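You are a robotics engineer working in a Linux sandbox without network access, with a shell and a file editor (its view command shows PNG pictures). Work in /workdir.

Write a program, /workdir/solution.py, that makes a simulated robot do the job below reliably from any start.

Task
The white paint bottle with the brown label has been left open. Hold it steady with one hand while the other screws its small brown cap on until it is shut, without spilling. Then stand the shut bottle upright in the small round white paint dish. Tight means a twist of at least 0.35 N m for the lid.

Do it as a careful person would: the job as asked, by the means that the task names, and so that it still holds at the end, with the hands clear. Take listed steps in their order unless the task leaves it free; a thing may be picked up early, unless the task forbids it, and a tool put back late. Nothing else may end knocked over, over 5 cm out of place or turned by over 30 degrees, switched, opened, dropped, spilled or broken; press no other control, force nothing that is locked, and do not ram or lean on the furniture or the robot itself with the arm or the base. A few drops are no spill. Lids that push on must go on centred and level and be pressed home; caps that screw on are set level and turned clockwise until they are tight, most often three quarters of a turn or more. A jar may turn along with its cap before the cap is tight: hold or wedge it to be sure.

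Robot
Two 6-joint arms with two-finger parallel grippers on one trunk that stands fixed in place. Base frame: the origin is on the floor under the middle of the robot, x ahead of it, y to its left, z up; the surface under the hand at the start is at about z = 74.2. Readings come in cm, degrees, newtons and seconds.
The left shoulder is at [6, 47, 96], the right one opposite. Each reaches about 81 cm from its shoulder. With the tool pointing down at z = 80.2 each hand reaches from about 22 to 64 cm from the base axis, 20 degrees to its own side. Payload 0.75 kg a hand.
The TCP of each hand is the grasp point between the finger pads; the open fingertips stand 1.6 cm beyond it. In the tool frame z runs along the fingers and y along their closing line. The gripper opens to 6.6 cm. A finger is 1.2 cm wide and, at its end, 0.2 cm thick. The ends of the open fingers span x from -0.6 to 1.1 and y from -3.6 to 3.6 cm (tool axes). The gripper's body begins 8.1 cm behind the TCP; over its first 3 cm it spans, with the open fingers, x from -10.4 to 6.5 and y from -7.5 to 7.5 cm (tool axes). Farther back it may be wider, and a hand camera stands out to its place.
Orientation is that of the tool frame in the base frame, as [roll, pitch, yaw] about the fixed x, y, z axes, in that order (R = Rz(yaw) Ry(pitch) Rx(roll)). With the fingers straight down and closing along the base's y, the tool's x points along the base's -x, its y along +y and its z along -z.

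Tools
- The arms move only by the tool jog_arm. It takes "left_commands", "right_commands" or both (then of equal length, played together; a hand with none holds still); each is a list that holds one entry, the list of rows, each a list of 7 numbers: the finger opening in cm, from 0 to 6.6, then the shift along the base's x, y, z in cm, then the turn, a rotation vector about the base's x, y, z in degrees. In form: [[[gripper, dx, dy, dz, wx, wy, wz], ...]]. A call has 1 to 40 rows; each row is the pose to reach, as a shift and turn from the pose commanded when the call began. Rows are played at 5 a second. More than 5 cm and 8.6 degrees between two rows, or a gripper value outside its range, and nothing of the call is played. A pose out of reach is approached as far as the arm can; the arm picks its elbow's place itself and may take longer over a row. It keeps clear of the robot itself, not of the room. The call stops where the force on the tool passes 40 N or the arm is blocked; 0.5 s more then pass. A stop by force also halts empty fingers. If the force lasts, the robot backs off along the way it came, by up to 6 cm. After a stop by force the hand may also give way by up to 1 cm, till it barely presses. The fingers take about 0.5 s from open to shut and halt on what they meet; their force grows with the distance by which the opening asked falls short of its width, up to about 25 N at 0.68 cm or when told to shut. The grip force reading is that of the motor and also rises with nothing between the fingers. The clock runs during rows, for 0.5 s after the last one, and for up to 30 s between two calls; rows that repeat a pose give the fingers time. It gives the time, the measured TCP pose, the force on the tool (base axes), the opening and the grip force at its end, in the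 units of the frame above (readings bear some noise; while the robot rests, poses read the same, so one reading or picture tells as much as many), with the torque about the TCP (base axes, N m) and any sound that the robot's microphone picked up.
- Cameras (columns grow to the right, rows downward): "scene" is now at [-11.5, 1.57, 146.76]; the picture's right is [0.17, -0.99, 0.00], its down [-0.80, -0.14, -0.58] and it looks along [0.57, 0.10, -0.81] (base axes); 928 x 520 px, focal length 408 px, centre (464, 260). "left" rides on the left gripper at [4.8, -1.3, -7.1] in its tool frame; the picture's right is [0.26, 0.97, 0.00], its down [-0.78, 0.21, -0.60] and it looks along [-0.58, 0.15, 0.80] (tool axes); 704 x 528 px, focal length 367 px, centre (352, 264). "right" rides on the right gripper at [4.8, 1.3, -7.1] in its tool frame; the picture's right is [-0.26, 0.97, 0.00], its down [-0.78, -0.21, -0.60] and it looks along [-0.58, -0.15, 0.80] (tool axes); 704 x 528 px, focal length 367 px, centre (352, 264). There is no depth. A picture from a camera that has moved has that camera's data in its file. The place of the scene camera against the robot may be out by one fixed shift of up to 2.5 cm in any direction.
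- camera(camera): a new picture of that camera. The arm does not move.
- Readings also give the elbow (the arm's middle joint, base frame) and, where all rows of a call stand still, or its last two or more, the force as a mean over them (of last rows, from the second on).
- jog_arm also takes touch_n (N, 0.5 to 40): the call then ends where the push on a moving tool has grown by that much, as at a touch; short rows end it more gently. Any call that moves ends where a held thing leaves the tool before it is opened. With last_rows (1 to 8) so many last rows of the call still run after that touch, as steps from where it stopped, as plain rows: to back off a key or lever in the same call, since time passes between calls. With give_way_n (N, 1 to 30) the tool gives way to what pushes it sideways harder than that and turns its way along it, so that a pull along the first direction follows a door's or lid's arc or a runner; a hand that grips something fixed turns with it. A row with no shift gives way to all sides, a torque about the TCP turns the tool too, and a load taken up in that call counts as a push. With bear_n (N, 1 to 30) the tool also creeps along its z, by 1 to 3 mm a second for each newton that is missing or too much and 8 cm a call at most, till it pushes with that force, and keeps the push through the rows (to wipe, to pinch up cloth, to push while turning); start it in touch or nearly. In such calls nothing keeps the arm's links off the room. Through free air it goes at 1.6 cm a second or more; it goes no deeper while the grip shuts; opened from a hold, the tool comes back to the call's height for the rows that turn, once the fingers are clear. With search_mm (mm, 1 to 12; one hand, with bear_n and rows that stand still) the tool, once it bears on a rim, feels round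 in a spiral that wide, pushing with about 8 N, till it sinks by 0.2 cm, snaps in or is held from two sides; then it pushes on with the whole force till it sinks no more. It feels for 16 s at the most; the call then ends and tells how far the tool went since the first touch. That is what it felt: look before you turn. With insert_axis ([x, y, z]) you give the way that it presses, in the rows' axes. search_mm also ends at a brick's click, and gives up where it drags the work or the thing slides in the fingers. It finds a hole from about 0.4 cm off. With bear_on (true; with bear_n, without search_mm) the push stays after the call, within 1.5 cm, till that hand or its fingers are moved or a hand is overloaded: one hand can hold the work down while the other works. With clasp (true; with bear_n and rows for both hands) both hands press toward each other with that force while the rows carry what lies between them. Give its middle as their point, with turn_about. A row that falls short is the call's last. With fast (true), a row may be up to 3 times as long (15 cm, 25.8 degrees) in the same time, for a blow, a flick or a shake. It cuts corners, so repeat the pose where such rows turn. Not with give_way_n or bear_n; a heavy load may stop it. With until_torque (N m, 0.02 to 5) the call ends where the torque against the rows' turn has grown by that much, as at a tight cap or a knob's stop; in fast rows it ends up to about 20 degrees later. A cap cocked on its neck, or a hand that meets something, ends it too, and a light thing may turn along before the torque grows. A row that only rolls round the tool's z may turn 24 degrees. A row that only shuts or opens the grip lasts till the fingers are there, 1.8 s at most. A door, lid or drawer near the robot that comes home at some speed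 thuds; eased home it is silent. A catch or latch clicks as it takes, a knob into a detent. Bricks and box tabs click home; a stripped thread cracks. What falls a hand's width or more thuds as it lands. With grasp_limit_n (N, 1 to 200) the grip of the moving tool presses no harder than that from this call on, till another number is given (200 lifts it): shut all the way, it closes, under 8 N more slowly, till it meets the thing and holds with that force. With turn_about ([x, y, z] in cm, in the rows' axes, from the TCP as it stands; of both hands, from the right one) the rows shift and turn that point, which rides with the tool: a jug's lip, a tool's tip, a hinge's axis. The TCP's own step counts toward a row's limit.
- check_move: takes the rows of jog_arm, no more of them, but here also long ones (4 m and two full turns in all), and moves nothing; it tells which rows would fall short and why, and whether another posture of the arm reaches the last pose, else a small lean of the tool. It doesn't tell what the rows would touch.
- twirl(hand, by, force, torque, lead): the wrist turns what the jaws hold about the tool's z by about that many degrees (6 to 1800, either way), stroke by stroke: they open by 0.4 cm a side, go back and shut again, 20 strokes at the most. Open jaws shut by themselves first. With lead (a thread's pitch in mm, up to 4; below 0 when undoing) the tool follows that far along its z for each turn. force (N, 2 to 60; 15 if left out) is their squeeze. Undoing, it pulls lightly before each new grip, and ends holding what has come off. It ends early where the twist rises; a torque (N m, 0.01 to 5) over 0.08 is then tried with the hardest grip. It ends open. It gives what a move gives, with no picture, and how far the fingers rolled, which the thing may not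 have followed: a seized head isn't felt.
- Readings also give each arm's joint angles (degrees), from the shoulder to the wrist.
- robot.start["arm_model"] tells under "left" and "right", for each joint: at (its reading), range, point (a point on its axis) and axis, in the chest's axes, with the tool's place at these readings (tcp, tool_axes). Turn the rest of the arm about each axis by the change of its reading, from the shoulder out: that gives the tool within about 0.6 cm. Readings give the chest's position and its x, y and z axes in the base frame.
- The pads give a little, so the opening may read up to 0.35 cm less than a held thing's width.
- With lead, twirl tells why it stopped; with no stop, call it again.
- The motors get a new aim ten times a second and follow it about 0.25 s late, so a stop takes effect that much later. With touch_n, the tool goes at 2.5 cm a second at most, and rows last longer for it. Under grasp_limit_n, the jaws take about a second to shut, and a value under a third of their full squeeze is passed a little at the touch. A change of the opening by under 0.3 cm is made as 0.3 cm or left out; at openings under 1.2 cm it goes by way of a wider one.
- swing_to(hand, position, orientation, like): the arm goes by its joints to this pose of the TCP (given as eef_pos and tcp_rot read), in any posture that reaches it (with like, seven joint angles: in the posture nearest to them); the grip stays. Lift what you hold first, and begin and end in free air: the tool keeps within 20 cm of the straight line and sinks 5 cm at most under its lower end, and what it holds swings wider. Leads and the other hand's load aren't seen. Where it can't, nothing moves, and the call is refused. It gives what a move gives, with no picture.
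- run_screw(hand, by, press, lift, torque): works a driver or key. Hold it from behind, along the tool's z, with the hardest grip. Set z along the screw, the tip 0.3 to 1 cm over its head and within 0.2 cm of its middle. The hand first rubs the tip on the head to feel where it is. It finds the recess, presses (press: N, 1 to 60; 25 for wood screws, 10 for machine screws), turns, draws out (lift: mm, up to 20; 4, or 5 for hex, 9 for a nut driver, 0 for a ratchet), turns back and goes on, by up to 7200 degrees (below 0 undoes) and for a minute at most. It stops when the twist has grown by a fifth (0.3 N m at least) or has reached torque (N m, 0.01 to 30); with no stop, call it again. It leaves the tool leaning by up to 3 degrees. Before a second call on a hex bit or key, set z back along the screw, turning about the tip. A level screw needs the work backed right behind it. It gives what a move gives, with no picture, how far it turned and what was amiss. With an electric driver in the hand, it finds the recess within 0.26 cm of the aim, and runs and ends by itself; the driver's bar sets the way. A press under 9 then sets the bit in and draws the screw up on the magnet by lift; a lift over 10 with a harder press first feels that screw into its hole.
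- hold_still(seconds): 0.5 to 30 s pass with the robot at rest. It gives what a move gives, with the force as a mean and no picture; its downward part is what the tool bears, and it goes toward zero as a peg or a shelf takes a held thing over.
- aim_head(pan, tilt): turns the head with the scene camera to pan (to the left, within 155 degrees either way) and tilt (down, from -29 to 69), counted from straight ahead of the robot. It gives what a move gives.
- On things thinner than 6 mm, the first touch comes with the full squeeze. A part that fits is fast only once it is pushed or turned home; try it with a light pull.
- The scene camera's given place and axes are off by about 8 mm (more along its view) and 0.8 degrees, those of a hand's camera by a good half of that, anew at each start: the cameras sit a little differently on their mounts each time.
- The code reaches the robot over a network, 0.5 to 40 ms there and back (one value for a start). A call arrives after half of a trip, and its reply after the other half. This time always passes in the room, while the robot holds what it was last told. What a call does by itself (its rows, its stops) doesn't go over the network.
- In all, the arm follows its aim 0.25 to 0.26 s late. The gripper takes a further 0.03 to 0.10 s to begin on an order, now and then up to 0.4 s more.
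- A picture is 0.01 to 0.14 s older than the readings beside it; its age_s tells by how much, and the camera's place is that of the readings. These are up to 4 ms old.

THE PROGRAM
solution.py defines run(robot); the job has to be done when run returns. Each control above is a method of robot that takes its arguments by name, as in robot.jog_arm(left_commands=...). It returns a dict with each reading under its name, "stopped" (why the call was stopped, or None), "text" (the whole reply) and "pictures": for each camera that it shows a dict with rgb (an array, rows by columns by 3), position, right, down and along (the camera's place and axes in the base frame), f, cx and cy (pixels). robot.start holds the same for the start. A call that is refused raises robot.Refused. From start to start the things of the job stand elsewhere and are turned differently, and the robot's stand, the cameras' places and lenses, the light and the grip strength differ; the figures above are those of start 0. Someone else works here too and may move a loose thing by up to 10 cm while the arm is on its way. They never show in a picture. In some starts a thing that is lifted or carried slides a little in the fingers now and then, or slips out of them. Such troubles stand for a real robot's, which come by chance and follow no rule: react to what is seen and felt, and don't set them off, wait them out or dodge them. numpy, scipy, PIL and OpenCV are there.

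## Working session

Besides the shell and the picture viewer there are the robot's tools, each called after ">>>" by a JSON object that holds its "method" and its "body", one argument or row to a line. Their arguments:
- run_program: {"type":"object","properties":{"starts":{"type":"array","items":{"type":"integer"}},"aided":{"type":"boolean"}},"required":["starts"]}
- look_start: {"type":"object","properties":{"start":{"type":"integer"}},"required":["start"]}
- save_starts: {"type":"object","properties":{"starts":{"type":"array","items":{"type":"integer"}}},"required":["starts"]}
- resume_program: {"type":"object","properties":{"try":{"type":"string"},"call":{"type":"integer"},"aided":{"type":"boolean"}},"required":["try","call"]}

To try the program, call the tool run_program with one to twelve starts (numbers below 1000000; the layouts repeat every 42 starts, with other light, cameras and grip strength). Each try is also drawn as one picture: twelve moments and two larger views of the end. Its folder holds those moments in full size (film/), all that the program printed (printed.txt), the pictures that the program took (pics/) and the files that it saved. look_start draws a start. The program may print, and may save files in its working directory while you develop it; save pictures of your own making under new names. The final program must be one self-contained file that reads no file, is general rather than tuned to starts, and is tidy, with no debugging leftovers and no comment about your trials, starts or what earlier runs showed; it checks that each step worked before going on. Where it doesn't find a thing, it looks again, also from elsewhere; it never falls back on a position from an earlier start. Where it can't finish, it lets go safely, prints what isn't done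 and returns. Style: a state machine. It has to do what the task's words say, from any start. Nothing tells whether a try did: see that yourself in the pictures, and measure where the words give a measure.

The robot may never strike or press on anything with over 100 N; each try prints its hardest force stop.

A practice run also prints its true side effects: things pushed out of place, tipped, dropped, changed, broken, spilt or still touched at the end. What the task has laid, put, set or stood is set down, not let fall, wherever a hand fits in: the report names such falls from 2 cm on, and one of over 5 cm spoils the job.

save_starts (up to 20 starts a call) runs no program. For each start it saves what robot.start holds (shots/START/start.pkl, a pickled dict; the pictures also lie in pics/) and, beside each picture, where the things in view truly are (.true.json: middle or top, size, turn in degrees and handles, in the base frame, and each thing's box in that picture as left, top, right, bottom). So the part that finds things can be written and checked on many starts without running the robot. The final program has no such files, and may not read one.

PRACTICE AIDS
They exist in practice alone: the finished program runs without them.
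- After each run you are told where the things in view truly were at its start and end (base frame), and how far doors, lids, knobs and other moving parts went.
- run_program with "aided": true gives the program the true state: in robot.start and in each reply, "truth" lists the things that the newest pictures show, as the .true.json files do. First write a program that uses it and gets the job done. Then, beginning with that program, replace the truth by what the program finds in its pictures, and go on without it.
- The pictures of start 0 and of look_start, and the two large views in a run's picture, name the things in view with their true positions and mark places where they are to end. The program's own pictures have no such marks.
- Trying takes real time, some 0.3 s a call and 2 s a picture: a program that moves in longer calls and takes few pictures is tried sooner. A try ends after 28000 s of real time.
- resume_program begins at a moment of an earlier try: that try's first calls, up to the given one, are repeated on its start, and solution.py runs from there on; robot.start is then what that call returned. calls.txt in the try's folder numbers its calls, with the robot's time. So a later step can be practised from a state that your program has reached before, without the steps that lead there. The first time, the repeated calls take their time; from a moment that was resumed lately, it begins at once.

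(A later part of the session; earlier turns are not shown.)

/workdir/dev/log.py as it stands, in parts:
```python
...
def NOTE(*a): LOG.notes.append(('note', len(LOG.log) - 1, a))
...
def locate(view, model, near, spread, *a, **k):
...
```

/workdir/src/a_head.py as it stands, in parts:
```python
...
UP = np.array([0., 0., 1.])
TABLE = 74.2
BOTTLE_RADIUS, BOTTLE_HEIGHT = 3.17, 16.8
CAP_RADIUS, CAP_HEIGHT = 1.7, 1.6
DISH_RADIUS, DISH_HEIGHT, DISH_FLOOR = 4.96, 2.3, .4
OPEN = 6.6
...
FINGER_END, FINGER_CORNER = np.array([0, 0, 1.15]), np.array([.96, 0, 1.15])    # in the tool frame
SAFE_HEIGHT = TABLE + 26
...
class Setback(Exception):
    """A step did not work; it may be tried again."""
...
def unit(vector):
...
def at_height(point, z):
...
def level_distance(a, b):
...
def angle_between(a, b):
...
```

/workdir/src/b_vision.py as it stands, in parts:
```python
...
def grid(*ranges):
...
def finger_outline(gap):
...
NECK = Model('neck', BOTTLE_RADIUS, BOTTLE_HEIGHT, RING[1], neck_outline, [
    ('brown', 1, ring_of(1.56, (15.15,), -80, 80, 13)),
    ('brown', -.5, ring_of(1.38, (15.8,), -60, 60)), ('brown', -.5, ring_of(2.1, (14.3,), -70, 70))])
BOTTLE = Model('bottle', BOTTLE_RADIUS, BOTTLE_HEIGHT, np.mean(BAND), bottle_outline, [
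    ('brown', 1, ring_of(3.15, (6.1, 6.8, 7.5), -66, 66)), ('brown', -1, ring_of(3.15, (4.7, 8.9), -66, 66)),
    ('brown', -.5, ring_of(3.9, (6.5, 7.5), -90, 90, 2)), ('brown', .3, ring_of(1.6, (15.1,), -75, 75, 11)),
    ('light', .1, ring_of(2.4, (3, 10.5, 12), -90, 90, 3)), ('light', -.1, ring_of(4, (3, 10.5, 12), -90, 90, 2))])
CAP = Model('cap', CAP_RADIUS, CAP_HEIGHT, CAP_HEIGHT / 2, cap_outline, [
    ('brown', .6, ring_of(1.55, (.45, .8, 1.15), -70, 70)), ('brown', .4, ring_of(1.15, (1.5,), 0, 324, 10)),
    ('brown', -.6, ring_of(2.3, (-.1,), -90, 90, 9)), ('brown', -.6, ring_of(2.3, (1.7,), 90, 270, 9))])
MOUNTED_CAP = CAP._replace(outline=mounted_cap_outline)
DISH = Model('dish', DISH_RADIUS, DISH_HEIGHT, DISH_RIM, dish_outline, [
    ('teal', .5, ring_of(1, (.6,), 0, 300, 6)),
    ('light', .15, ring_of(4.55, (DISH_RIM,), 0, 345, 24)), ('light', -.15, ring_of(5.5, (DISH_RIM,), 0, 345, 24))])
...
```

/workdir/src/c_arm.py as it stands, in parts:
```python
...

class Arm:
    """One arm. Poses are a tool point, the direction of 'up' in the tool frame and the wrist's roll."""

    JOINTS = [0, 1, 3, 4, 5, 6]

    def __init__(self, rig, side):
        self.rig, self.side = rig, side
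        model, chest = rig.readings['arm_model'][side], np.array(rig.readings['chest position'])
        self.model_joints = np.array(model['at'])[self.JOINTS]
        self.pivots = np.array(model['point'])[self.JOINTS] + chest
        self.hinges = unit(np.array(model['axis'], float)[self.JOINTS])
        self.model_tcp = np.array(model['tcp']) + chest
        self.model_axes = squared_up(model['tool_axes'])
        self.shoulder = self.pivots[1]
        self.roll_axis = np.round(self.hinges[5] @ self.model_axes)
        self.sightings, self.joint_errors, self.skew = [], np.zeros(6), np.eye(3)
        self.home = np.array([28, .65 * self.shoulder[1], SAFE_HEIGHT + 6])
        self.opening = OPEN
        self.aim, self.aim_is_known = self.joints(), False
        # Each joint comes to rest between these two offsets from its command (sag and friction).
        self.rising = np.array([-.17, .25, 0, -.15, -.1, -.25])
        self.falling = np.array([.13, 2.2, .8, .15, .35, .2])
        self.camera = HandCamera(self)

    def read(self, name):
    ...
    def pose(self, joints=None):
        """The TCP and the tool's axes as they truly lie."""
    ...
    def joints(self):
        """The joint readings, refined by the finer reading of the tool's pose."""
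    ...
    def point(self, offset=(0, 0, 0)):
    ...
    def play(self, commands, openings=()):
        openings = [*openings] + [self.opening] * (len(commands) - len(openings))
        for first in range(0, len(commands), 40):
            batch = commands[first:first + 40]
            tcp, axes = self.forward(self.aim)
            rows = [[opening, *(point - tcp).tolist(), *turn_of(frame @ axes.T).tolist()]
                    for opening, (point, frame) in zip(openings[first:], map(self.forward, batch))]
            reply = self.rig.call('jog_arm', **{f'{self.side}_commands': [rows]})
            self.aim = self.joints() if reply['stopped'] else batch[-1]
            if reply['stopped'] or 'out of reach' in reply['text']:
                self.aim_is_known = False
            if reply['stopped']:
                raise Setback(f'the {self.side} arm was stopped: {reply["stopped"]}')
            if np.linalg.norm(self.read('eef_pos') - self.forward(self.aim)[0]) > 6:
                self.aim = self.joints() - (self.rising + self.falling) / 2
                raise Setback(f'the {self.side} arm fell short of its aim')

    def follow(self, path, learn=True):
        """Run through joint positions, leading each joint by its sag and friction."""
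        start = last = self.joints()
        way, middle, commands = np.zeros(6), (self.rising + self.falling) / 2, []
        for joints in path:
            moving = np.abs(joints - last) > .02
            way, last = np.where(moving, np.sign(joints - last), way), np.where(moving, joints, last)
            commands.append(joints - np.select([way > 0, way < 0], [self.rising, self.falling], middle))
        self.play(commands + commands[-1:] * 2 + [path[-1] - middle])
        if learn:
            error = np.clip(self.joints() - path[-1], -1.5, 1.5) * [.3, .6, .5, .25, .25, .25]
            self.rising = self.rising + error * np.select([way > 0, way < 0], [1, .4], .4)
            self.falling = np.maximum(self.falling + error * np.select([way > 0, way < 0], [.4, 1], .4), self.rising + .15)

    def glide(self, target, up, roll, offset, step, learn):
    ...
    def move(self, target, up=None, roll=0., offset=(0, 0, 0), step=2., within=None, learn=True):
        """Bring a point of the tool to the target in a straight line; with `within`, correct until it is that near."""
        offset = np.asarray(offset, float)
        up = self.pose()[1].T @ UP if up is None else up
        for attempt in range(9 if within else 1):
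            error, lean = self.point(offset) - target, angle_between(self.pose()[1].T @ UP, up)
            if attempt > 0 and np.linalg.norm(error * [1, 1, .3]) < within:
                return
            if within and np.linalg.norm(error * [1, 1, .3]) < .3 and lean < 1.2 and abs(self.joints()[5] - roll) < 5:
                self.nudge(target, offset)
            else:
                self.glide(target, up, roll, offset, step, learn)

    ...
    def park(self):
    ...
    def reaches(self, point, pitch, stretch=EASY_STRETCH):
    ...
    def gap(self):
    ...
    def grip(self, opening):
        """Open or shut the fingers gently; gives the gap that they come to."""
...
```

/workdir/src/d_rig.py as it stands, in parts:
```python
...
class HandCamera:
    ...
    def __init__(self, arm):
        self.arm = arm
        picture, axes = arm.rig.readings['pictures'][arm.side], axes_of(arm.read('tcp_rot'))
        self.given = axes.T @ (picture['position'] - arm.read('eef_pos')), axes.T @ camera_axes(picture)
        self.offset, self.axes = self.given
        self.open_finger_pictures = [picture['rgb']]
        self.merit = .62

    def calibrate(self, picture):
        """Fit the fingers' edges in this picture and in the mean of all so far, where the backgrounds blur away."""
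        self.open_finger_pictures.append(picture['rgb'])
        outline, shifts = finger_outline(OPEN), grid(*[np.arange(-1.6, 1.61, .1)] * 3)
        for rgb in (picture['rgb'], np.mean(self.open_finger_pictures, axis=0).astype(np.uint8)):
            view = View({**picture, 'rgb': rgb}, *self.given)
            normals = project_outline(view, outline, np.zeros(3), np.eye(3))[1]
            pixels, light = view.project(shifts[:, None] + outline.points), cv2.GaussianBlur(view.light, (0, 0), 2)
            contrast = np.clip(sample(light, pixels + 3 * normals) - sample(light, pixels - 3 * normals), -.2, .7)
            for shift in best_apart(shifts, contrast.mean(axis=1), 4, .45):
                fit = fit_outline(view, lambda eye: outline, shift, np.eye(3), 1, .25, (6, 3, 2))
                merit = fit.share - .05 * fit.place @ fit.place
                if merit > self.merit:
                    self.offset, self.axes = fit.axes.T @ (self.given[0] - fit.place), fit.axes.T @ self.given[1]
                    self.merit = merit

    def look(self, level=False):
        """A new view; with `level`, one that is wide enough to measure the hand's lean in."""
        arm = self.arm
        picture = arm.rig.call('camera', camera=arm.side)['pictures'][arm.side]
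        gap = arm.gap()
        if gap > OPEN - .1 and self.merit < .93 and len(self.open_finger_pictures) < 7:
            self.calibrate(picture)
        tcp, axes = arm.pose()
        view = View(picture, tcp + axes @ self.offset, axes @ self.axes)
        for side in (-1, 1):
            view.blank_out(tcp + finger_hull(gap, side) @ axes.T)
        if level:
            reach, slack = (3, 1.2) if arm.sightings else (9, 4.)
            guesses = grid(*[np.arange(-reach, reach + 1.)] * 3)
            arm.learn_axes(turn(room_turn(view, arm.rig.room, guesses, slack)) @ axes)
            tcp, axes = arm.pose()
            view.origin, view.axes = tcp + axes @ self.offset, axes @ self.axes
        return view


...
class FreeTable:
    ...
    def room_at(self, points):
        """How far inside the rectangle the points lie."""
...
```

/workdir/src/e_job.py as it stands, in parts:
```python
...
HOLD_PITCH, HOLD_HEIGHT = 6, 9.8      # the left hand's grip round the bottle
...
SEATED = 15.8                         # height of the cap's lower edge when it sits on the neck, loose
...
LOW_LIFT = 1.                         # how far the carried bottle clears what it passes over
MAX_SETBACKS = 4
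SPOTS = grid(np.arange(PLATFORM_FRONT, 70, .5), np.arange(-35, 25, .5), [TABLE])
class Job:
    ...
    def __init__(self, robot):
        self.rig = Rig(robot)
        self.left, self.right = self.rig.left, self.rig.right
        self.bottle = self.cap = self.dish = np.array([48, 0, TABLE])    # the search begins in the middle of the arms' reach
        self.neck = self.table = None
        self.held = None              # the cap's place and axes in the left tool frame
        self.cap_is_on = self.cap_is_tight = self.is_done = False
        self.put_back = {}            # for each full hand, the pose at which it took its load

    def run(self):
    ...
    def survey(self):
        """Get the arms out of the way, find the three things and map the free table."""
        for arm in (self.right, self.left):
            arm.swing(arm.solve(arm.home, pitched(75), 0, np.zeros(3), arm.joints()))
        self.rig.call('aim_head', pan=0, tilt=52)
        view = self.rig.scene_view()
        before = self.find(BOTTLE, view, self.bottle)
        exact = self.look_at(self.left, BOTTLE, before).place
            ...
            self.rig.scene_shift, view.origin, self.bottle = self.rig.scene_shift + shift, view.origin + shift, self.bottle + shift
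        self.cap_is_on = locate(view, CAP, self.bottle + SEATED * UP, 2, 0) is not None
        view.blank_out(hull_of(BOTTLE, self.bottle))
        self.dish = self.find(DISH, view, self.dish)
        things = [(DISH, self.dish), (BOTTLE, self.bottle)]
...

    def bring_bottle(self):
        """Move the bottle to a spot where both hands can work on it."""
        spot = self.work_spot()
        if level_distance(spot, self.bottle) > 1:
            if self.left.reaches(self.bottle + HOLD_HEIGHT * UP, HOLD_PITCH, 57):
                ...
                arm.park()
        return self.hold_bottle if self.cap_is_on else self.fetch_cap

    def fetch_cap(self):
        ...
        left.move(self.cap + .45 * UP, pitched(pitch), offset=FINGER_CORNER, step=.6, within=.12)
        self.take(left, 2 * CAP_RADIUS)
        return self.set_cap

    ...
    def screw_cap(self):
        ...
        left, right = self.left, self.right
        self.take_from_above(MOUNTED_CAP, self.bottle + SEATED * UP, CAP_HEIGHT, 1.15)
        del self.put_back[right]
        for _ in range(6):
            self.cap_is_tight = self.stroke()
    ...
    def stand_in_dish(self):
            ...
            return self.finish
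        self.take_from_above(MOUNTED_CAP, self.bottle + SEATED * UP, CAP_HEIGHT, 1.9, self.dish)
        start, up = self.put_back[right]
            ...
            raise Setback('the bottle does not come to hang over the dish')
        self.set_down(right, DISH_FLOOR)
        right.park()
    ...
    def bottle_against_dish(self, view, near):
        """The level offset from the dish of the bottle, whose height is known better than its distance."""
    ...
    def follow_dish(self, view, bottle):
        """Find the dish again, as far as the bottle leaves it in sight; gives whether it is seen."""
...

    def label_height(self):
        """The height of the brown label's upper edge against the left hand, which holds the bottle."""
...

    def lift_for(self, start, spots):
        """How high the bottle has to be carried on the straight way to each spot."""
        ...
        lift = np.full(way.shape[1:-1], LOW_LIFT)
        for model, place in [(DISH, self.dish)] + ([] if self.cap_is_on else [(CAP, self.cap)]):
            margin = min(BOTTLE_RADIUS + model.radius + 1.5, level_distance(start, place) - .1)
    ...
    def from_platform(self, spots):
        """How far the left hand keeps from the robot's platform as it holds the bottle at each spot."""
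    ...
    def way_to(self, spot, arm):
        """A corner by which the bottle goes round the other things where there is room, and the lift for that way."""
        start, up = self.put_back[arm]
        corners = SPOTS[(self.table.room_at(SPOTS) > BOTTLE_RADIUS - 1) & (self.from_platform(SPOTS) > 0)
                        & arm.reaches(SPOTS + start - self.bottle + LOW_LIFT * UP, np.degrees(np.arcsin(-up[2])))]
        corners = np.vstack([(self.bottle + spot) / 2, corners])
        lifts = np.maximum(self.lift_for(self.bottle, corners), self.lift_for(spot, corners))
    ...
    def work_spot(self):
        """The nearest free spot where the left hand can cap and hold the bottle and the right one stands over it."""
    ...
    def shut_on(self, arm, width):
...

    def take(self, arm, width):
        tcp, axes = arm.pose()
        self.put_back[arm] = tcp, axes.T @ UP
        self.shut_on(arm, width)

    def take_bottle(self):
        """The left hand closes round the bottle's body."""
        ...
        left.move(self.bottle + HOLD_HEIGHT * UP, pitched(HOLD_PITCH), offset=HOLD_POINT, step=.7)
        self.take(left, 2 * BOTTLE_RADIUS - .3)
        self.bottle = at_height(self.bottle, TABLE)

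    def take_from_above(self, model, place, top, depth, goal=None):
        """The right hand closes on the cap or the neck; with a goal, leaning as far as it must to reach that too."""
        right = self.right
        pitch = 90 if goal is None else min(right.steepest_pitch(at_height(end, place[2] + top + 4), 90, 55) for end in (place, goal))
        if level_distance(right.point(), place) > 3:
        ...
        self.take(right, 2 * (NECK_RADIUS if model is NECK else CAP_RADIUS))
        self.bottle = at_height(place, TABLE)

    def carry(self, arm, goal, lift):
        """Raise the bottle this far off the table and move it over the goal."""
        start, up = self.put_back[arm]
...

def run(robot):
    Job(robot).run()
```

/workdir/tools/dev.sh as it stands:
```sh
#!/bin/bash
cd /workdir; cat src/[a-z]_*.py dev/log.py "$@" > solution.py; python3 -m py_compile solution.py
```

```bash
cd /workdir && cp -r src /tmp/src_ctx5 && python - <<'E'
import re
def sub(path, old, new):
    s=open(path).read(); assert s.count(old)==1,(path,old[:60],s.count(old)); open(path,'w').write(s.replace(old,new))
# camera calibration
sub('src/d_rig.py',"        self.merit = .62\n","        self.merit = .58\n")
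sub('src/d_rig.py',"        outline, shifts = finger_outline(OPEN), grid(*[np.arange(-1.6, 1.61, .1)] * 3)\n",
"        outline, across = finger_outline(OPEN), np.arange(-1.2, 1.21, .08)\n        shifts = grid(across, across, np.arange(-3, 3.01, .15)) @ self.given[1].T\n")
sub('src/d_rig.py',"                merit = fit.share - .05 * fit.place @ fit.place\n",
"                # A finger's inner facets look like the outline of a nearer finger, so the farther fit is favoured.\n                merit = fit.share - (fit.place @ self.given[1] - [0, 0, 2]) ** 2 @ [.05, .05, .01]\n")
sub('src/d_rig.py',"self.merit < .93","self.merit < .91")
# arm
A='src/c_arm.py'
sub(A,'''class Arm:
''','''Hold = namedtuple('Hold', 'tcp up gap is_heavy')    # how a hand stood when it took its load


class Arm:
''')
sub(A,'''    JOINTS = [0, 1, 3, 4, 5, 6]
''','''    JOINTS = [0, 1, 3, 4, 5, 6]
    # Through sag and friction a joint rests off its command: by the first row after rising, by the second after falling.
    RESTS = np.array([[-.17, .25, 0, -.15, -.1, -.25], [.13, 2.2, .8, .15, .35, .2]])
    LOAD_SAG = np.array([0, 1.1, .2, 0, 0, 0])
''')
sub(A,'''        self.opening = OPEN
        self.aim, self.aim_is_known = self.joints(), False
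        # Each joint comes to rest between these two offsets from its command (sag and friction).
        self.rising = np.array([-.17, .25, 0, -.15, -.1, -.25])
        self.falling = np.array([.13, 2.2, .8, .15, .35, .2])
''','''        self.opening, self.hold = OPEN, None
        self.aim, self.aim_is_known = self.joints(), False
        self.rising, self.falling = self.RESTS
''')
sub(A,'''            if reply['stopped']:
                raise Setback''','''            if self.hold and self.gap() < self.hold.gap - .4:
                self.hold = None
                raise Setback(f'the {self.side} fingers have lost their hold')
            if reply['stopped']:
                raise Setback''')
sub(A,'''        self.play(commands + commands[-1:] * 2 + [path[-1] - middle])
''','''        commands = np.array(commands + commands[-1:] * 2 + [path[-1] - middle])
        if self.hold and self.hold.is_heavy:
            commands -= self.LOAD_SAG
        lead_in = np.linspace(self.aim, commands[0], int(np.abs(commands[0] - self.aim).max() / 2.5) + 2)[1:-1]
        self.play([*lead_in, *commands])
''')
sub(A,'''            self.rising = self.rising + error * np.select([way > 0, way < 0], [1, .4], .4)
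            self.falling = np.maximum(self.falling + error * np.select([way > 0, way < 0], [.4, 1], .4), self.rising + .15)
''','''            rests = np.array([self.rising, self.falling]) + error * np.where([way > 0, way < 0], 1, .4)
            self.rising, falling = np.clip(rests, self.RESTS - 1.5, self.RESTS + 1.5)
            self.falling = np.maximum(falling, self.rising + .15)
''')
sub(A,'''            error, lean = self.point(offset) - target, angle_between(self.pose()[1].T @ UP, up)
            if attempt > 0 and np.linalg.norm(error * [1, 1, .3]) < within:
                return
            if within and np.linalg.norm(error * [1, 1, .3]) < .3 and lean < 1.2 and abs(self.joints()[5] - roll) < 5:
''','''            error = np.linalg.norm((self.point(offset) - target) * [1, 1, .3])
            if attempt > 0 and error < within:
                return
            is_aligned = angle_between(self.pose()[1].T @ UP, up) < 1.2 and abs(self.joints()[5] - roll) < 5
            if within and error < .3 and is_aligned and up[2] < -.5:
''')
# job
J='src/e_job.py'
sub(J,"MAX_SETBACKS = 4","MAX_SETBACKS = 8")
sub(J,'''        self.put_back = {}            # for each full hand, the pose at which it took its load
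''','''        self.gripped = None           # the model of the part by which the bottle is carried
        self.mark = self.slide = 0.   # that part's height against the hand when taken, and how far it has slid since
''')
sub(J,'''        self.cap_is_on = locate(view, CAP, self.bottle + SEATED * UP, 2, 0) is not None
''','''        self.cap_is_on = locate(view, CAP, self.bottle + SEATED * UP, 2, 0) is not None
        self.cap_is_tight &= self.cap_is_on
''')
s=open(J).read()
a=s.index("        spot = self.work_spot()\n        if level_distance(spot, self.bottle) > 1:"); b=s.index("        return self.hold_bottle if self.cap_is_on else self.fetch_cap")
s=s[:a]+'''        planned, spot = self.bottle, self.work_spot()
        if level_distance(spot, planned) > 1:
            is_far_from_left = not self.left.reaches(planned + HOLD_HEIGHT * UP, HOLD_PITCH, 51.6)
            if is_far_from_left and self.right.reaches(planned + (BOTTLE_HEIGHT + 4) * UP, 70):
                arm = self.right
                model, height, depth = (MOUNTED_CAP, SEATED, 1.9) if self.cap_is_on else (NECK, 0, 1.15)
                self.take_from_above(model, planned + height * UP, depth, spot)
            else:
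                arm, model = self.left, BOTTLE
                self.take_bottle()
            if level_distance(planned, self.bottle) > 3:
                spot = self.work_spot()
            corner, lift = self.way_to(spot, arm)
            self.begin_carry(model)
            self.carry(arm, [corner, spot], lift)
            self.set_down(arm, 0)
            self.bottle = spot
            if arm is self.right:
                arm.park()
'''+s[b:]
open(J,'w').write(s)
sub(J,'''        self.take(left, 2 * CAP_RADIUS)
''','''        self.take(left, 2 * CAP_RADIUS, is_heavy=False)
''')
sub(J,'''        self.take_from_above(MOUNTED_CAP, self.bottle + SEATED * UP, CAP_HEIGHT, 1.15)
        del self.put_back[right]
''','''        self.take_from_above(MOUNTED_CAP, self.bottle + SEATED * UP, 1.15)
        right.hold = None
''')
s=open(J).read()
a=s.index("        self.take_from_above(MOUNTED_CAP, self.bottle + SEATED * UP, CAP_HEIGHT, 1.9, self.dish)"); b=s.index("        self.set_down(right, DISH_FLOOR)")
s=s[:a]+'''        self.take_from_above(MOUNTED_CAP, self.bottle + SEATED * UP, 1.9, self.dish)
        self.begin_carry(MOUNTED_CAP)
        dish_is_seen = self.follow_dish(left.camera.look(), self.bottle)
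        way = level_distance(self.bottle, self.dish) - BOTTLE_RADIUS - DISH_RADIUS - 2
        if dish_is_seen and way > 2:
            self.carry(right, [self.bottle + way * unit((self.dish - self.bottle) * [1, 1, 0])], LOW_LIFT)
        self.carry(right, [self.dish], DISH_HEIGHT + LOW_LIFT)
        for _ in range(5):
            error = self.bottle_against_dish(left.camera.look(), self.carried_place(right))
            if np.linalg.norm(error) < .3:
                break
            self.hover(right, self.carried_place(right) - error, DISH_HEIGHT + LOW_LIFT, .15)
        else:
            raise Setback('the bottle does not come to hang over the dish')
'''+s[b:]
open(J,'w').write(s)
sub(J,'''    def lift_for(self, start, spots):''','''    def in_the_way(self):
        return [(DISH, self.dish)] + ([] if self.cap_is_on else [(CAP, self.cap)])

    def is_free(self, place):
        """Whether the bottle could be stood on the bare table here."""
        return self.table.room_at(place) > BOTTLE_RADIUS - 1 and all(
            level_distance(place, other) > BOTTLE_RADIUS + model.radius + 1 for model, other in self.in_the_way())

    def lift_for(self, start, spots):''')
sub(J,"        for model, place in [(DISH, self.dish)] + ([] if self.cap_is_on else [(CAP, self.cap)]):","        for model, place in self.in_the_way():")
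sub(J,'''        start, up = self.put_back[arm]
        corners = SPOTS[(self.table.room_at(SPOTS) > BOTTLE_RADIUS - 1) & (self.from_platform(SPOTS) > 0)
                        & arm.reaches(SPOTS + start - self.bottle + LOW_LIFT * UP, np.degrees(np.arcsin(-up[2])))]
''','''        is_reached = arm.reaches(SPOTS + arm.hold.tcp - self.bottle + LOW_LIFT * UP, np.degrees(np.arcsin(-arm.hold.up[2])))
        corners = SPOTS[is_reached & (self.table.room_at(SPOTS) > BOTTLE_RADIUS - 1) & (self.from_platform(SPOTS) > 0)]
''')
sub(J,'''    def take(self, arm, width):
        tcp, axes = arm.pose()
        self.put_back[arm] = tcp, axes.T @ UP
        self.shut_on(arm, width)
''','''    def take(self, arm, width, is_heavy=True):
        tcp, axes = arm.pose()
        self.shut_on(arm, width)
        arm.hold = Hold(tcp, axes.T @ UP, arm.gap(), is_heavy)
''')
sub(J,"self.take(left, 2 * BOTTLE_RADIUS - .3)","self.take(left, 2 * BOTTLE_RADIUS - .5)")
sub(J,'''    def take_from_above(self, model, place, top, depth, goal=None):''','''    def take_from_above(self, model, place, depth, goal=None):''')
sub(J,'''        right = self.right
        pitch = 90 if goal''','''        right, top = self.right, model.height
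        pitch = 90 if goal''')
s=open(J).read()
a=s.index("    def carry(self, arm, goal, lift):"); b=s.index("def run(robot):")
s=s[:a]+'''    def begin_carry(self, gripped):
        self.gripped, self.slide = gripped, 0.
        self.mark = self.gripped_height()

    def carried_place(self, arm):
        return self.bottle + arm.point() - arm.hold.tcp - self.slide * UP

    def carry(self, arm, way, lift):
        """Raise the bottle this far off the table and carry it past these places, in short legs."""
        way = [self.carried_place(arm), *way]
        legs = [np.linspace(a, b, int(level_distance(a, b) / 7) + 2)[1:] for a, b in zip(way, way[1:])]
        for stop in np.vstack([way[0], *legs]):
            self.hover(arm, stop, lift, .25)
            if self.slide > 1 and self.is_free(stop):
                raise Setback('the bottle slides in the fingers')

    def hover(self, arm, place, lift, within):
        """Bring the bottle to hang this high over a place, and see whether it has slid in the fingers."""
        target = at_height(place, TABLE + lift + self.slide) + arm.hold.tcp - self.bottle
        for _ in range(4):
            if arm.point()[2] < target[2] - .3:
                arm.move(at_height(arm.point(), target[2]), arm.hold.up, step=.5)
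        if level_distance(arm.point(), target) > 1.5 * within:
            arm.move(target, arm.hold.up, step=.8, within=within)
        self.slide = max(self.mark - self.gripped_height(), 0)
        NOTE('slide', self.mark, self.slide)

    def set_down(self, arm, rise):
        """Lower the load till it stands, `rise` higher than where it was taken, and let it go."""
        height = arm.hold.tcp[2] + rise
        for depth in np.array([1, 2, 3]) * (.9 if arm.hold.is_heavy else .35):
            arm.move(at_height(arm.point(), height - depth), arm.hold.up, step=.4, learn=False)
            if arm.point()[2] < height + .3 + self.slide * arm.hold.is_heavy:
                break
        self.release(arm)

    def release(self, arm):
        """Open the fingers a little, draw them away slowly, and only then open them wide."""
        arm.hold = None
        arm.grip(arm.opening or min(arm.gap() + 1, OPEN))
        tcp, axes = arm.pose()
        arm.move(tcp - 4.5 * axes[:, 2] + UP, step=.4)
        arm.grip(OPEN)

    def put_down(self, arm):
        """Stand the bottle on the free table under it; else put the load back where it was taken."""
        start, up, _, is_bottle = arm.hold
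        if level_distance(arm.point(), start) > 1.5 and not (is_bottle and self.is_free(self.carried_place(arm))):
            over = DISH_HEIGHT + LOW_LIFT + self.slide if is_bottle else BOTTLE_HEIGHT + 4
            arm.move(at_height(arm.point(), start[2] + over), up, step=.7)
            arm.move(start + over * UP, up, step=1., within=.3)
        self.set_down(arm, 0)

    def let_go(self):
        """Put down whatever is held and draw both hands away; a step that fails is tried once more."""
        for arm in (self.right, self.left):
            for _ in range(2):
                if arm.hold:
                    self.attempt(self.put_down, arm)
            for _ in range(2):
                if arm.opening < OPEN or arm.point()[2] < SAFE_HEIGHT - 3:
                    if self.attempt(self.release, arm):
                        break
            self.attempt(Arm.park, arm) or self.attempt(Arm.park, arm)

    @staticmethod
    def attempt(step, arm):
        try:
            step(arm)
        except Setback as setback:
            print(f'{step.__name__}: {setback}')
            return False
        return True


'''+s[b:]
open(J,'w').write(s)
sub(J,'''    def label_height(self):''','''    def gripped_height(self):
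        """The height of the carried bottle against the hand, as that hand's camera sees it."""
        if self.gripped is BOTTLE:
            return self.label_height()
        end = self.right.point(FINGER_END)
        fit = locate(self.right.camera.look(), self.gripped, end - (self.gripped.height - 1.2) * UP, .3, 1.2)
        return self.mark - self.slide if fit is None else fit.place[2] - end[2]

    def label_height(self):''')
E
sed -n '/def let_go/,$p' src/e_job.py
```

```text
    def let_go(self):
        """Put down whatever is held and draw both hands away; a step that fails is tried once more."""
        for arm in (self.right, self.left):
            for _ in range(2):
                if arm.hold:
                    self.attempt(self.put_down, arm)
            for _ in range(2):
                if arm.opening < OPEN or arm.point()[2] < SAFE_HEIGHT - 3:
                    if self.attempt(self.release, arm):
                        break
            self.attempt(Arm.park, arm) or self.attempt(Arm.park, arm)

    @staticmethod
    def attempt(step, arm):
        try:
            step(arm)
        except Setback as setback:
            print(f'{step.__name__}: {setback}')
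            return False
        return True


def run(robot):
    Job(robot).run()
```

```bash
cd /workdir && python - <<'E'
def sub(path, old, new):
    s=open(path).read(); assert s.count(old)==1,(path,old[:60],s.count(old)); open(path,'w').write(s.replace(old,new))
J='src/e_job.py'
s=open(J).read()
a=s.index("    def let_go(self):"); b=s.index("def run(robot):")
s=s[:a]+'''    def let_go(self):
        """Put down whatever is held and draw both hands away."""
        for arm in (self.right, self.left):
            try_twice(self.put_down, arm)
            if arm.opening < OPEN or arm.point()[2] < SAFE_HEIGHT - 3:
                try_twice(self.release, arm)
            try_twice(Arm.park, arm)


def try_twice(step, arm):
    for _ in range(2):
        try:
            return step(arm)
        except Setback as setback:
            print(f'{step.__name__}: {setback}')


'''+s[b:]
open(J,'w').write(s)
sub(J,'''        start, up, _, is_bottle = arm.hold
''','''        if arm.hold is None:
            return
        start, up, _, is_bottle = arm.hold
''')
sub(J,'''                break
        self.release(arm)

    def release''','''                return

    def release''')
sub(J,'''"""Lower the load till it stands, `rise` higher than where it was taken, and let it go."""''','''"""Lower the load till it stands, `rise` higher than where it was taken."""''')
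sub(J,'''            self.begin_carry(model)
            self.carry(arm, [corner, spot], lift)
            self.set_down(arm, 0)
''','''            self.carry(arm, [corner, spot], lift)
            self.set_down(arm, 0)
            self.release(arm)
''')
sub(J,"                arm, model = self.left, BOTTLE\n","                arm = self.left\n")
sub(J,"        self.begin_carry(MOUNTED_CAP)\n","")
sub(J,'''        self.set_down(right, DISH_FLOOR)
''','''        self.set_down(right, DISH_FLOOR)
        self.release(right)
''')
sub(J,'''    def begin_carry(self, gripped):
        self.gripped, self.slide = gripped, 0.
        self.mark = self.gripped_height()

''','')
sub(J,'''        self.bottle = at_height(self.bottle, TABLE)

''','''        self.bottle = at_height(self.bottle, TABLE)
        self.gripped, self.mark, self.slide = BOTTLE, self.label_height(), 0.

''')
sub(J,'''        self.bottle = at_height(place, TABLE)

''','''        self.bottle = at_height(place, TABLE)
        self.gripped, self.mark, self.slide = model, place[2] - right.hold.tcp[2], 0.

''')
sub(J,'''        end = self.right.point(FINGER_END)
        fit = locate(self.right.camera.look(), self.gripped, end - (self.gripped.height - 1.2) * UP, .3, 1.2)
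        return self.mark - self.slide if fit is None else fit.place[2] - end[2]
''','''        right, height = self.right, self.mark - self.slide
        fit = locate(right.camera.look(), self.gripped, at_height(self.carried_place(right), right.point()[2] + height), .3, 1.2)
        return height if fit is None else fit.place[2] - right.point()[2]
''')
E
tools/dev.sh && python -c "import solution" && sed -n '/def bring_bottle/,/def fetch_cap/p' src/e_job.py
```

```text
    def bring_bottle(self):
        """Move the bottle to a spot where both hands can work on it."""
        planned, spot = self.bottle, self.work_spot()
        if level_distance(spot, planned) > 1:
            is_far_from_left = not self.left.reaches(planned + HOLD_HEIGHT * UP, HOLD_PITCH, 51.6)
            if is_far_from_left and self.right.reaches(planned + (BOTTLE_HEIGHT + 4) * UP, 70):
                arm = self.right
                model, height, depth = (MOUNTED_CAP, SEATED, 1.9) if self.cap_is_on else (NECK, 0, 1.15)
                self.take_from_above(model, planned + height * UP, depth, spot)
            else:
                arm = self.left
                self.take_bottle()
            if level_distance(planned, self.bottle) > 3:
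                spot = self.work_spot()
            corner, lift = self.way_to(spot, arm)
            self.carry(arm, [corner, spot], lift)
            self.set_down(arm, 0)
            self.release(arm)
            self.bottle = spot
            if arm is self.right:
                arm.park()
        return self.hold_bottle if self.cap_is_on else self.fetch_cap

    def fetch_cap(self):
```

>>> {"method": "run_program", "body": {
  "starts": [21,62,67,56,70,0,19,35,34,22,38,39],
  "aided": true
}}

```text
start 21: the program ran to its end; ended at 379 s after 197 calls; force stops 0; side effects: none; picture: runs/033_start21/film.png
truly, at the start (base frame, cm): sepia wash bottle middle [54.9, -2.0, 82.6], turned -146.0 degrees; paint dish middle [40.0, -6.2, 75.4], turned 125.0 degrees; flatbed scanner scan button middle [36.9, -29.8, 83.5], slid to -0.0 (shut 0.0, open 0.2); lid middle [50.9, 5.7, 75.0], turned -45.0 degrees; scanner lid middle [64.3, -31.7, 85.0], turned to -0.0 degrees (shut 0.0, open 80.0)
truly, at the end (base frame, cm): sepia wash bottle middle [39.9, -6.0, 83.0], turned -162.0 degrees; paint dish middle [40.0, -6.2, 75.4], turned 125.0 degrees; flatbed scanner scan button middle [36.9, -29.8, 83.5], slid to -0.0 (shut 0.0, open 0.2); lid middle [39.9, -6.0, 91.0], turned -28.0 degrees; scanner lid middle [64.3, -31.7, 85.0], turned to -0.0 degrees (shut 0.0, open 80.0)
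truly, parts that move: flatbed scanner scan button slides from 0 (shut) to 2 (open) mm: -0 at the start, -0 to -0 on the way, -0 at the end; scanner lid turns from 0 (shut) to 80 (open) degrees: -0 at the start, -0 to -0 on the way, -0 at the end
bring_bottle: the bottle slides in the fingers

start 62: the program ran to its end; ended at 322 s after 193 calls; force stops 0; side effects: none; picture: runs/033_start62/film.png
truly, at the start (base frame, cm): sepia wash bottle middle [34.2, -20.7, 82.6], turned -112.0 degrees; paint dish middle [24.4, -11.8, 75.4], turned 3.0 degrees; flatbed scanner scan button middle [40.4, -26.3, 83.5], slid to -0.0 (shut 0.0, open 0.2); lid middle [54.4, 9.2, 75.0], turned -45.0 degrees; scanner lid middle [67.8, -28.2, 85.0], turned to -0.0 degrees (shut 0.0, open 80.0)
truly, at the end (base frame, cm): sepia wash bottle middle [24.7, -11.7, 83.0], turned -102.0 degrees; paint dish middle [24.4, -11.8, 75.4], turned 3.0 degrees; lid middle [24.7, -11.7, 91.0], turned 29.0 degrees; flatbed scanner scan button middle [40.4, -26.3, 83.5], slid to -0.0 (shut 0.0, open 0.2)
truly, parts that move: flatbed scanner scan button slides from 0 (shut) to 2 (open) mm: -0 at the start, -0 to -0 on the way, -0 at the end; scanner lid turns from 0 (shut) to 80 (open) degrees: -0 at the start, -0 to -0 on the way, -0 at the end

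start 67: the program ran to its end; ended at 296 s after 178 calls; force stops 0; side effects: none; picture: runs/033_start67/film.png
truly, at the start (base frame, cm): sepia wash bottle middle [38.8, -17.9, 82.6], turned 10.0 degrees; paint dish middle [25.4, -24.5, 75.4], turned -33.0 degrees; flatbed scanner scan button middle [36.9, -29.8, 83.5], slid to -0.0 (shut 0.0, open 0.2); lid middle [50.9, 5.7, 75.0], turned -45.0 degrees; scanner lid middle [64.3, -31.7, 85.0], turned to -0.0 degrees (shut 0.0, open 80.0)
truly, at the end (base frame, cm): sepia wash bottle middle [25.3, -23.8, 83.0], turned 22.0 degrees; paint dish middle [25.4, -24.5, 75.4], turned -33.0 degrees; lid middle [25.3, -23.8, 91.0], turned 28.0 degrees; flatbed scanner scan button middle [36.9, -29.8, 83.5], slid to -0.0 (shut 0.0, open 0.2); scanner lid middle [64.3, -31.7, 85.0], turned to -0.0 degrees (shut 0.0, open 80.0)
truly, parts that move: flatbed scanner scan button slides from 0 (shut) to 2 (open) mm: -0 at the start, -0 to -0 on the way, -0 at the end; scanner lid turns from 0 (shut) to 80 (open) degrees: -0 at the start, -0 to -0 on the way, -0 at the end

start 56: the program ran to its end; ended at 342 s after 192 calls; force stops 0; side effects: none; picture: runs/033_start56/film.png
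truly, at the start (base frame, cm): sepia wash bottle middle [44.2, -4.7, 82.6], turned -83.0 degrees; paint dish middle [36.5, -18.0, 75.4], turned -100.0 degrees; flatbed scanner scan button middle [36.9, -29.8, 83.5], slid to -0.0 (shut 0.0, open 0.2); lid middle [50.9, 5.7, 75.0], turned -45.0 degrees; scanner lid middle [64.3, -31.7, 85.0], turned to -0.0 degrees (shut 0.0, open 80.0)
truly, at the end (base frame, cm): sepia wash bottle middle [36.8, -17.7, 83.0], turned -96.0 degrees; paint dish middle [36.5, -18.0, 75.4], turned -100.0 degrees; lid middle [36.8, -17.7, 91.0], turned 22.0 degrees; flatbed scanner scan button middle [36.9, -29.8, 83.5], slid to -0.0 (shut 0.0, open 0.2); scanner lid middle [64.3, -31.7, 85.0], turned to -0.0 degrees (shut 0.0, open 80.0)
truly, parts that move: flatbed scanner scan button slides from 0 (shut) to 2 (open) mm: -0 at the start, -0 to -0 on the way, -0 at the end; scanner lid turns from 0 (shut) to 80 (open) degrees: -0 at the start, -0 to -0 on the way, -0 at the end
bring_bottle: the bottle slides in the fingers

start 70: the program ran to its end; ended at 365 s after 220 calls; force stops 0; side effects: none; picture: runs/033_start70/film.png
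truly, at the start (base frame, cm): sepia wash bottle middle [44.7, -14.0, 82.6], turned -4.0 degrees; paint dish middle [34.7, -21.1, 75.4], turned 120.0 degrees; flatbed scanner scan button middle [36.9, -29.8, 83.5], slid to -0.0 (shut 0.0, open 0.2); lid middle [50.9, 5.7, 75.0], turned -45.0 degrees
truly, at the end (base frame, cm): sepia wash bottle middle [34.2, -20.0, 83.0], turned -5.0 degrees; paint dish middle [34.6, -20.8, 75.4], turned 119.0 degrees; lid middle [34.2, -20.0, 91.0], turned 23.0 degrees; flatbed scanner scan button middle [36.9, -29.8, 83.5], slid to -0.0 (shut 0.0, open 0.2); scanner lid middle [64.3, -31.7, 85.0], turned to -0.0 degrees (shut 0.0, open 80.0)
truly, parts that move: flatbed scanner scan button slides from 0 (shut) to 2 (open) mm: -0 at the start, -0 to -0 on the way, -0 at the end; scanner lid turns from 0 (shut) to 80 (open) degrees: -0 at the start, -0 to -0 on the way, -0 at the end

start 0: the program ran to its end; ended at 301 s after 168 calls; force stops 0; side effects: none; picture: runs/033_start0/film.png
truly, at the start (base frame, cm): sepia wash bottle middle [48.2, 7.7, 82.6], turned -91.0 degrees; paint dish middle [27.5, -11.2, 75.4], turned -59.0 degrees; flatbed scanner scan button middle [44.0, -22.8, 83.5], slid to -0.0 (shut 0.0, open 0.2); lid middle [58.0, 12.7, 75.0], turned -45.0 degrees; scanner lid middle [71.3, -24.7, 85.0], turned to -0.0 degrees (shut 0.0, open 80.0)
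truly, at the end (base frame, cm): sepia wash bottle middle [27.4, -10.6, 83.0], turned -96.0 degrees; paint dish middle [27.5, -11.2, 75.4], turned -59.0 degrees; lid middle [27.4, -10.6, 91.0], turned 43.0 degrees; flatbed scanner scan button middle [44.0, -22.8, 83.5], slid to -0.0 (shut 0.0, open 0.2)
truly, parts that move: flatbed scanner scan button slides from 0 (shut) to 2 (open) mm: -0 at the start, -0 to -0 on the way, -0 at the end; scanner lid turns from 0 (shut) to 80 (open) degrees: -0 at the start, -0 to -0 on the way, -0 at the end

start 19: the program ran to its end; ended at 308 s after 160 calls; force stops 0; side effects: none; picture: runs/033_start19/film.png
truly, at the start (base frame, cm): sepia wash bottle middle [64.4, 11.8, 82.6], turned -131.0 degrees; paint dish middle [46.8, -11.2, 75.4], turned -105.0 degrees; flatbed scanner scan button middle [44.0, -29.8, 83.5], slid to -0.0 (shut 0.0, open 0.2); lid middle [58.0, 5.7, 75.0], turned -45.0 degrees
truly, at the end (base frame, cm): sepia wash bottle middle [46.8, -11.2, 83.0], turned -169.0 degrees; paint dish middle [46.8, -11.2, 75.4], turned -105.0 degrees; flatbed scanner scan button middle [44.0, -29.8, 83.5], slid to -0.0 (shut 0.0, open 0.2); lid middle [46.8, -11.2, 91.0], turned 26.0 degrees
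truly, parts that move: flatbed scanner scan button slides from 0 (shut) to 2 (open) mm: -0 at the start, -0 to -0 on the way, -0 at the end; printer paper drawer slides from 0 (shut) to 306 (open) mm: 0 at the start, 0 to 0 on the way, 0 at the end; scanner lid turns from 0 (shut) to 80 (open) degrees: -0 at the start, -0 to -0 on the way, -0 at the end

start 35: the program ran to its end; ended at 306 s after 162 calls; force stops 0; side effects: none; picture: runs/033_start35/film.png
truly, at the start (base frame, cm): sepia wash bottle middle [44.3, -19.4, 82.6], turned -72.0 degrees; paint dish middle [30.6, -14.6, 75.4], turned -2.0 degrees; flatbed scanner scan button middle [47.5, -26.3, 83.5], slid to -0.0 (shut 0.0, open 0.2); lid middle [61.5, 9.2, 75.0], turned -45.0 degrees
truly, at the end (base frame, cm): sepia wash bottle middle [30.6, -14.4, 83.0], turned -53.0 degrees; paint dish middle [30.6, -14.6, 75.4], turned -2.0 degrees; lid middle [30.6, -14.4, 91.0], turned -65.0 degrees; flatbed scanner scan button middle [47.5, -26.3, 83.5], slid to -0.0 (shut 0.0, open 0.2)
truly, parts that move: flatbed scanner scan button slides from 0 (shut) to 2 (open) mm: -0 at the start, -0 to -0 on the way, -0 at the end; scanner lid turns from 0 (shut) to 80 (open) degrees: -0 at the start, -0 to -0 on the way, -0 at the end

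start 34: the program ran to its end; ended at 378 s after 196 calls; force stops 0; side effects: none; picture: runs/033_start34/film.png
truly, at the start (base frame, cm): sepia wash bottle middle [45.8, 12.4, 82.6], turned 147.0 degrees; paint dish middle [39.2, 1.3, 75.4], turned 149.0 degrees; flatbed scanner scan button middle [44.0, -22.8, 83.5], slid to -0.0 (shut 0.0, open 0.2); lid middle [58.0, 12.7, 75.0], turned -45.0 degrees; scanner lid middle [71.3, -24.7, 85.0], turned to -0.0 degrees (shut 0.0, open 80.0)
truly, at the end (base frame, cm): sepia wash bottle middle [39.2, 1.5, 83.0], turned 124.0 degrees; paint dish middle [39.2, 1.3, 75.4], turned 149.0 degrees; flatbed scanner scan button middle [44.0, -22.8, 83.5], slid to -0.0 (shut 0.0, open 0.2); lid middle [39.2, 1.5, 91.0], turned 19.0 degrees
truly, parts that move: flatbed scanner scan button slides from 0 (shut) to 2 (open) mm: -0 at the start, -0 to -0 on the way, -0 at the end; scanner lid turns from 0 (shut) to 80 (open) degrees: -0 at the start, -0 to -0 on the way, -0 at the end
bring_bottle: the bottle slides in the fingers

start 22: the program ran to its end; ended at 302 s after 166 calls; force stops 0; side effects: none; picture: runs/033_start22/film.png
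truly, at the start (base frame, cm): sepia wash bottle middle [45.4, 1.1, 82.6], turned 23.0 degrees; paint dish middle [26.9, -15.8, 75.4], turned 129.0 degrees; flatbed scanner scan button middle [44.0, -22.8, 83.5], slid to -0.0 (shut 0.0, open 0.2); lid middle [58.0, 12.7, 75.0], turned -45.0 degrees
truly, at the end (base frame, cm): sepia wash bottle middle [27.3, -15.7, 83.0], turned 16.0 degrees; paint dish middle [26.9, -15.8, 75.4], turned 129.0 degrees; lid middle [27.3, -15.7, 91.0], turned 30.0 degrees; flatbed scanner scan button middle [44.0, -22.8, 83.5], slid to -0.0 (shut 0.0, open 0.2)
truly, parts that move: flatbed scanner scan button slides from 0 (shut) to 2 (open) mm: -0 at the start, -0 to -0 on the way, -0 at the end; scanner lid turns from 0 (shut) to 80 (open) degrees: -0 at the start, -0 to -0 on the way, -0 at the end

start 38: the program ran to its end; ended at 286 s after 157 calls; force stops 0; side effects: none; picture: runs/033_start38/film.png
truly, at the start (base frame, cm): sepia wash bottle middle [50.4, -0.3, 82.6], turned 37.0 degrees; paint dish middle [33.7, -19.6, 75.4], turned 102.0 degrees; flatbed scanner scan button middle [40.5, -26.3, 83.5], slid to -0.0 (shut 0.0, open 0.2); lid middle [54.4, 9.2, 75.0], turned -45.0 degrees
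truly, at the end (base frame, cm): sepia wash bottle middle [33.9, -19.4, 83.0], turned 18.0 degrees; paint dish middle [33.7, -19.6, 75.4], turned 102.0 degrees; lid middle [33.9, -19.4, 91.0], turned 27.0 degrees; flatbed scanner scan button middle [40.5, -26.3, 83.5], slid to -0.0 (shut 0.0, open 0.2)
truly, parts that move: flatbed scanner scan button slides from 0 (shut) to 2 (open) mm: -0 at the start, -0 to -0 on the way, -0 at the end; scanner lid turns from 0 (shut) to 80 (open) degrees: -0 at the start, -0 to -0 on the way, -0 at the end

start 39: the program ran to its end; ended at 376 s after 209 calls; force stops 0; side effects: none; picture: runs/033_start39/film.png
truly, at the start (base frame, cm): sepia wash bottle middle [54.4, -3.3, 82.6], turned 36.0 degrees; paint dish middle [26.4, -12.7, 75.4], turned 25.0 degrees; flatbed scanner scan button middle [40.4, -26.3, 83.5], slid to -0.0 (shut 0.0, open 0.2); scanner lid middle [67.8, -28.2, 85.0], turned to -0.0 degrees (shut 0.0, open 80.0); lid middle [54.4, 9.2, 75.0], turned -45.0 degrees
truly, at the end (base frame, cm): sepia wash bottle middle [26.3, -12.4, 83.0], turned 30.0 degrees; paint dish middle [26.4, -12.7, 75.4], turned 25.0 degrees; lid middle [26.3, -12.4, 91.0], turned 37.0 degrees; flatbed scanner scan button middle [40.4, -26.3, 83.5], slid to -0.0 (shut 0.0, open 0.2)
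truly, parts that move: flatbed scanner scan button slides from 0 (shut) to 2 (open) mm: -0 at the start, -0 to -0 on the way, -0 at the end; scanner lid turns from 0 (shut) to 80 (open) degrees: -0 at the start, -0 to -0 on the way, -0 at the end
stand_in_dish: the right fingers have lost their hold
```

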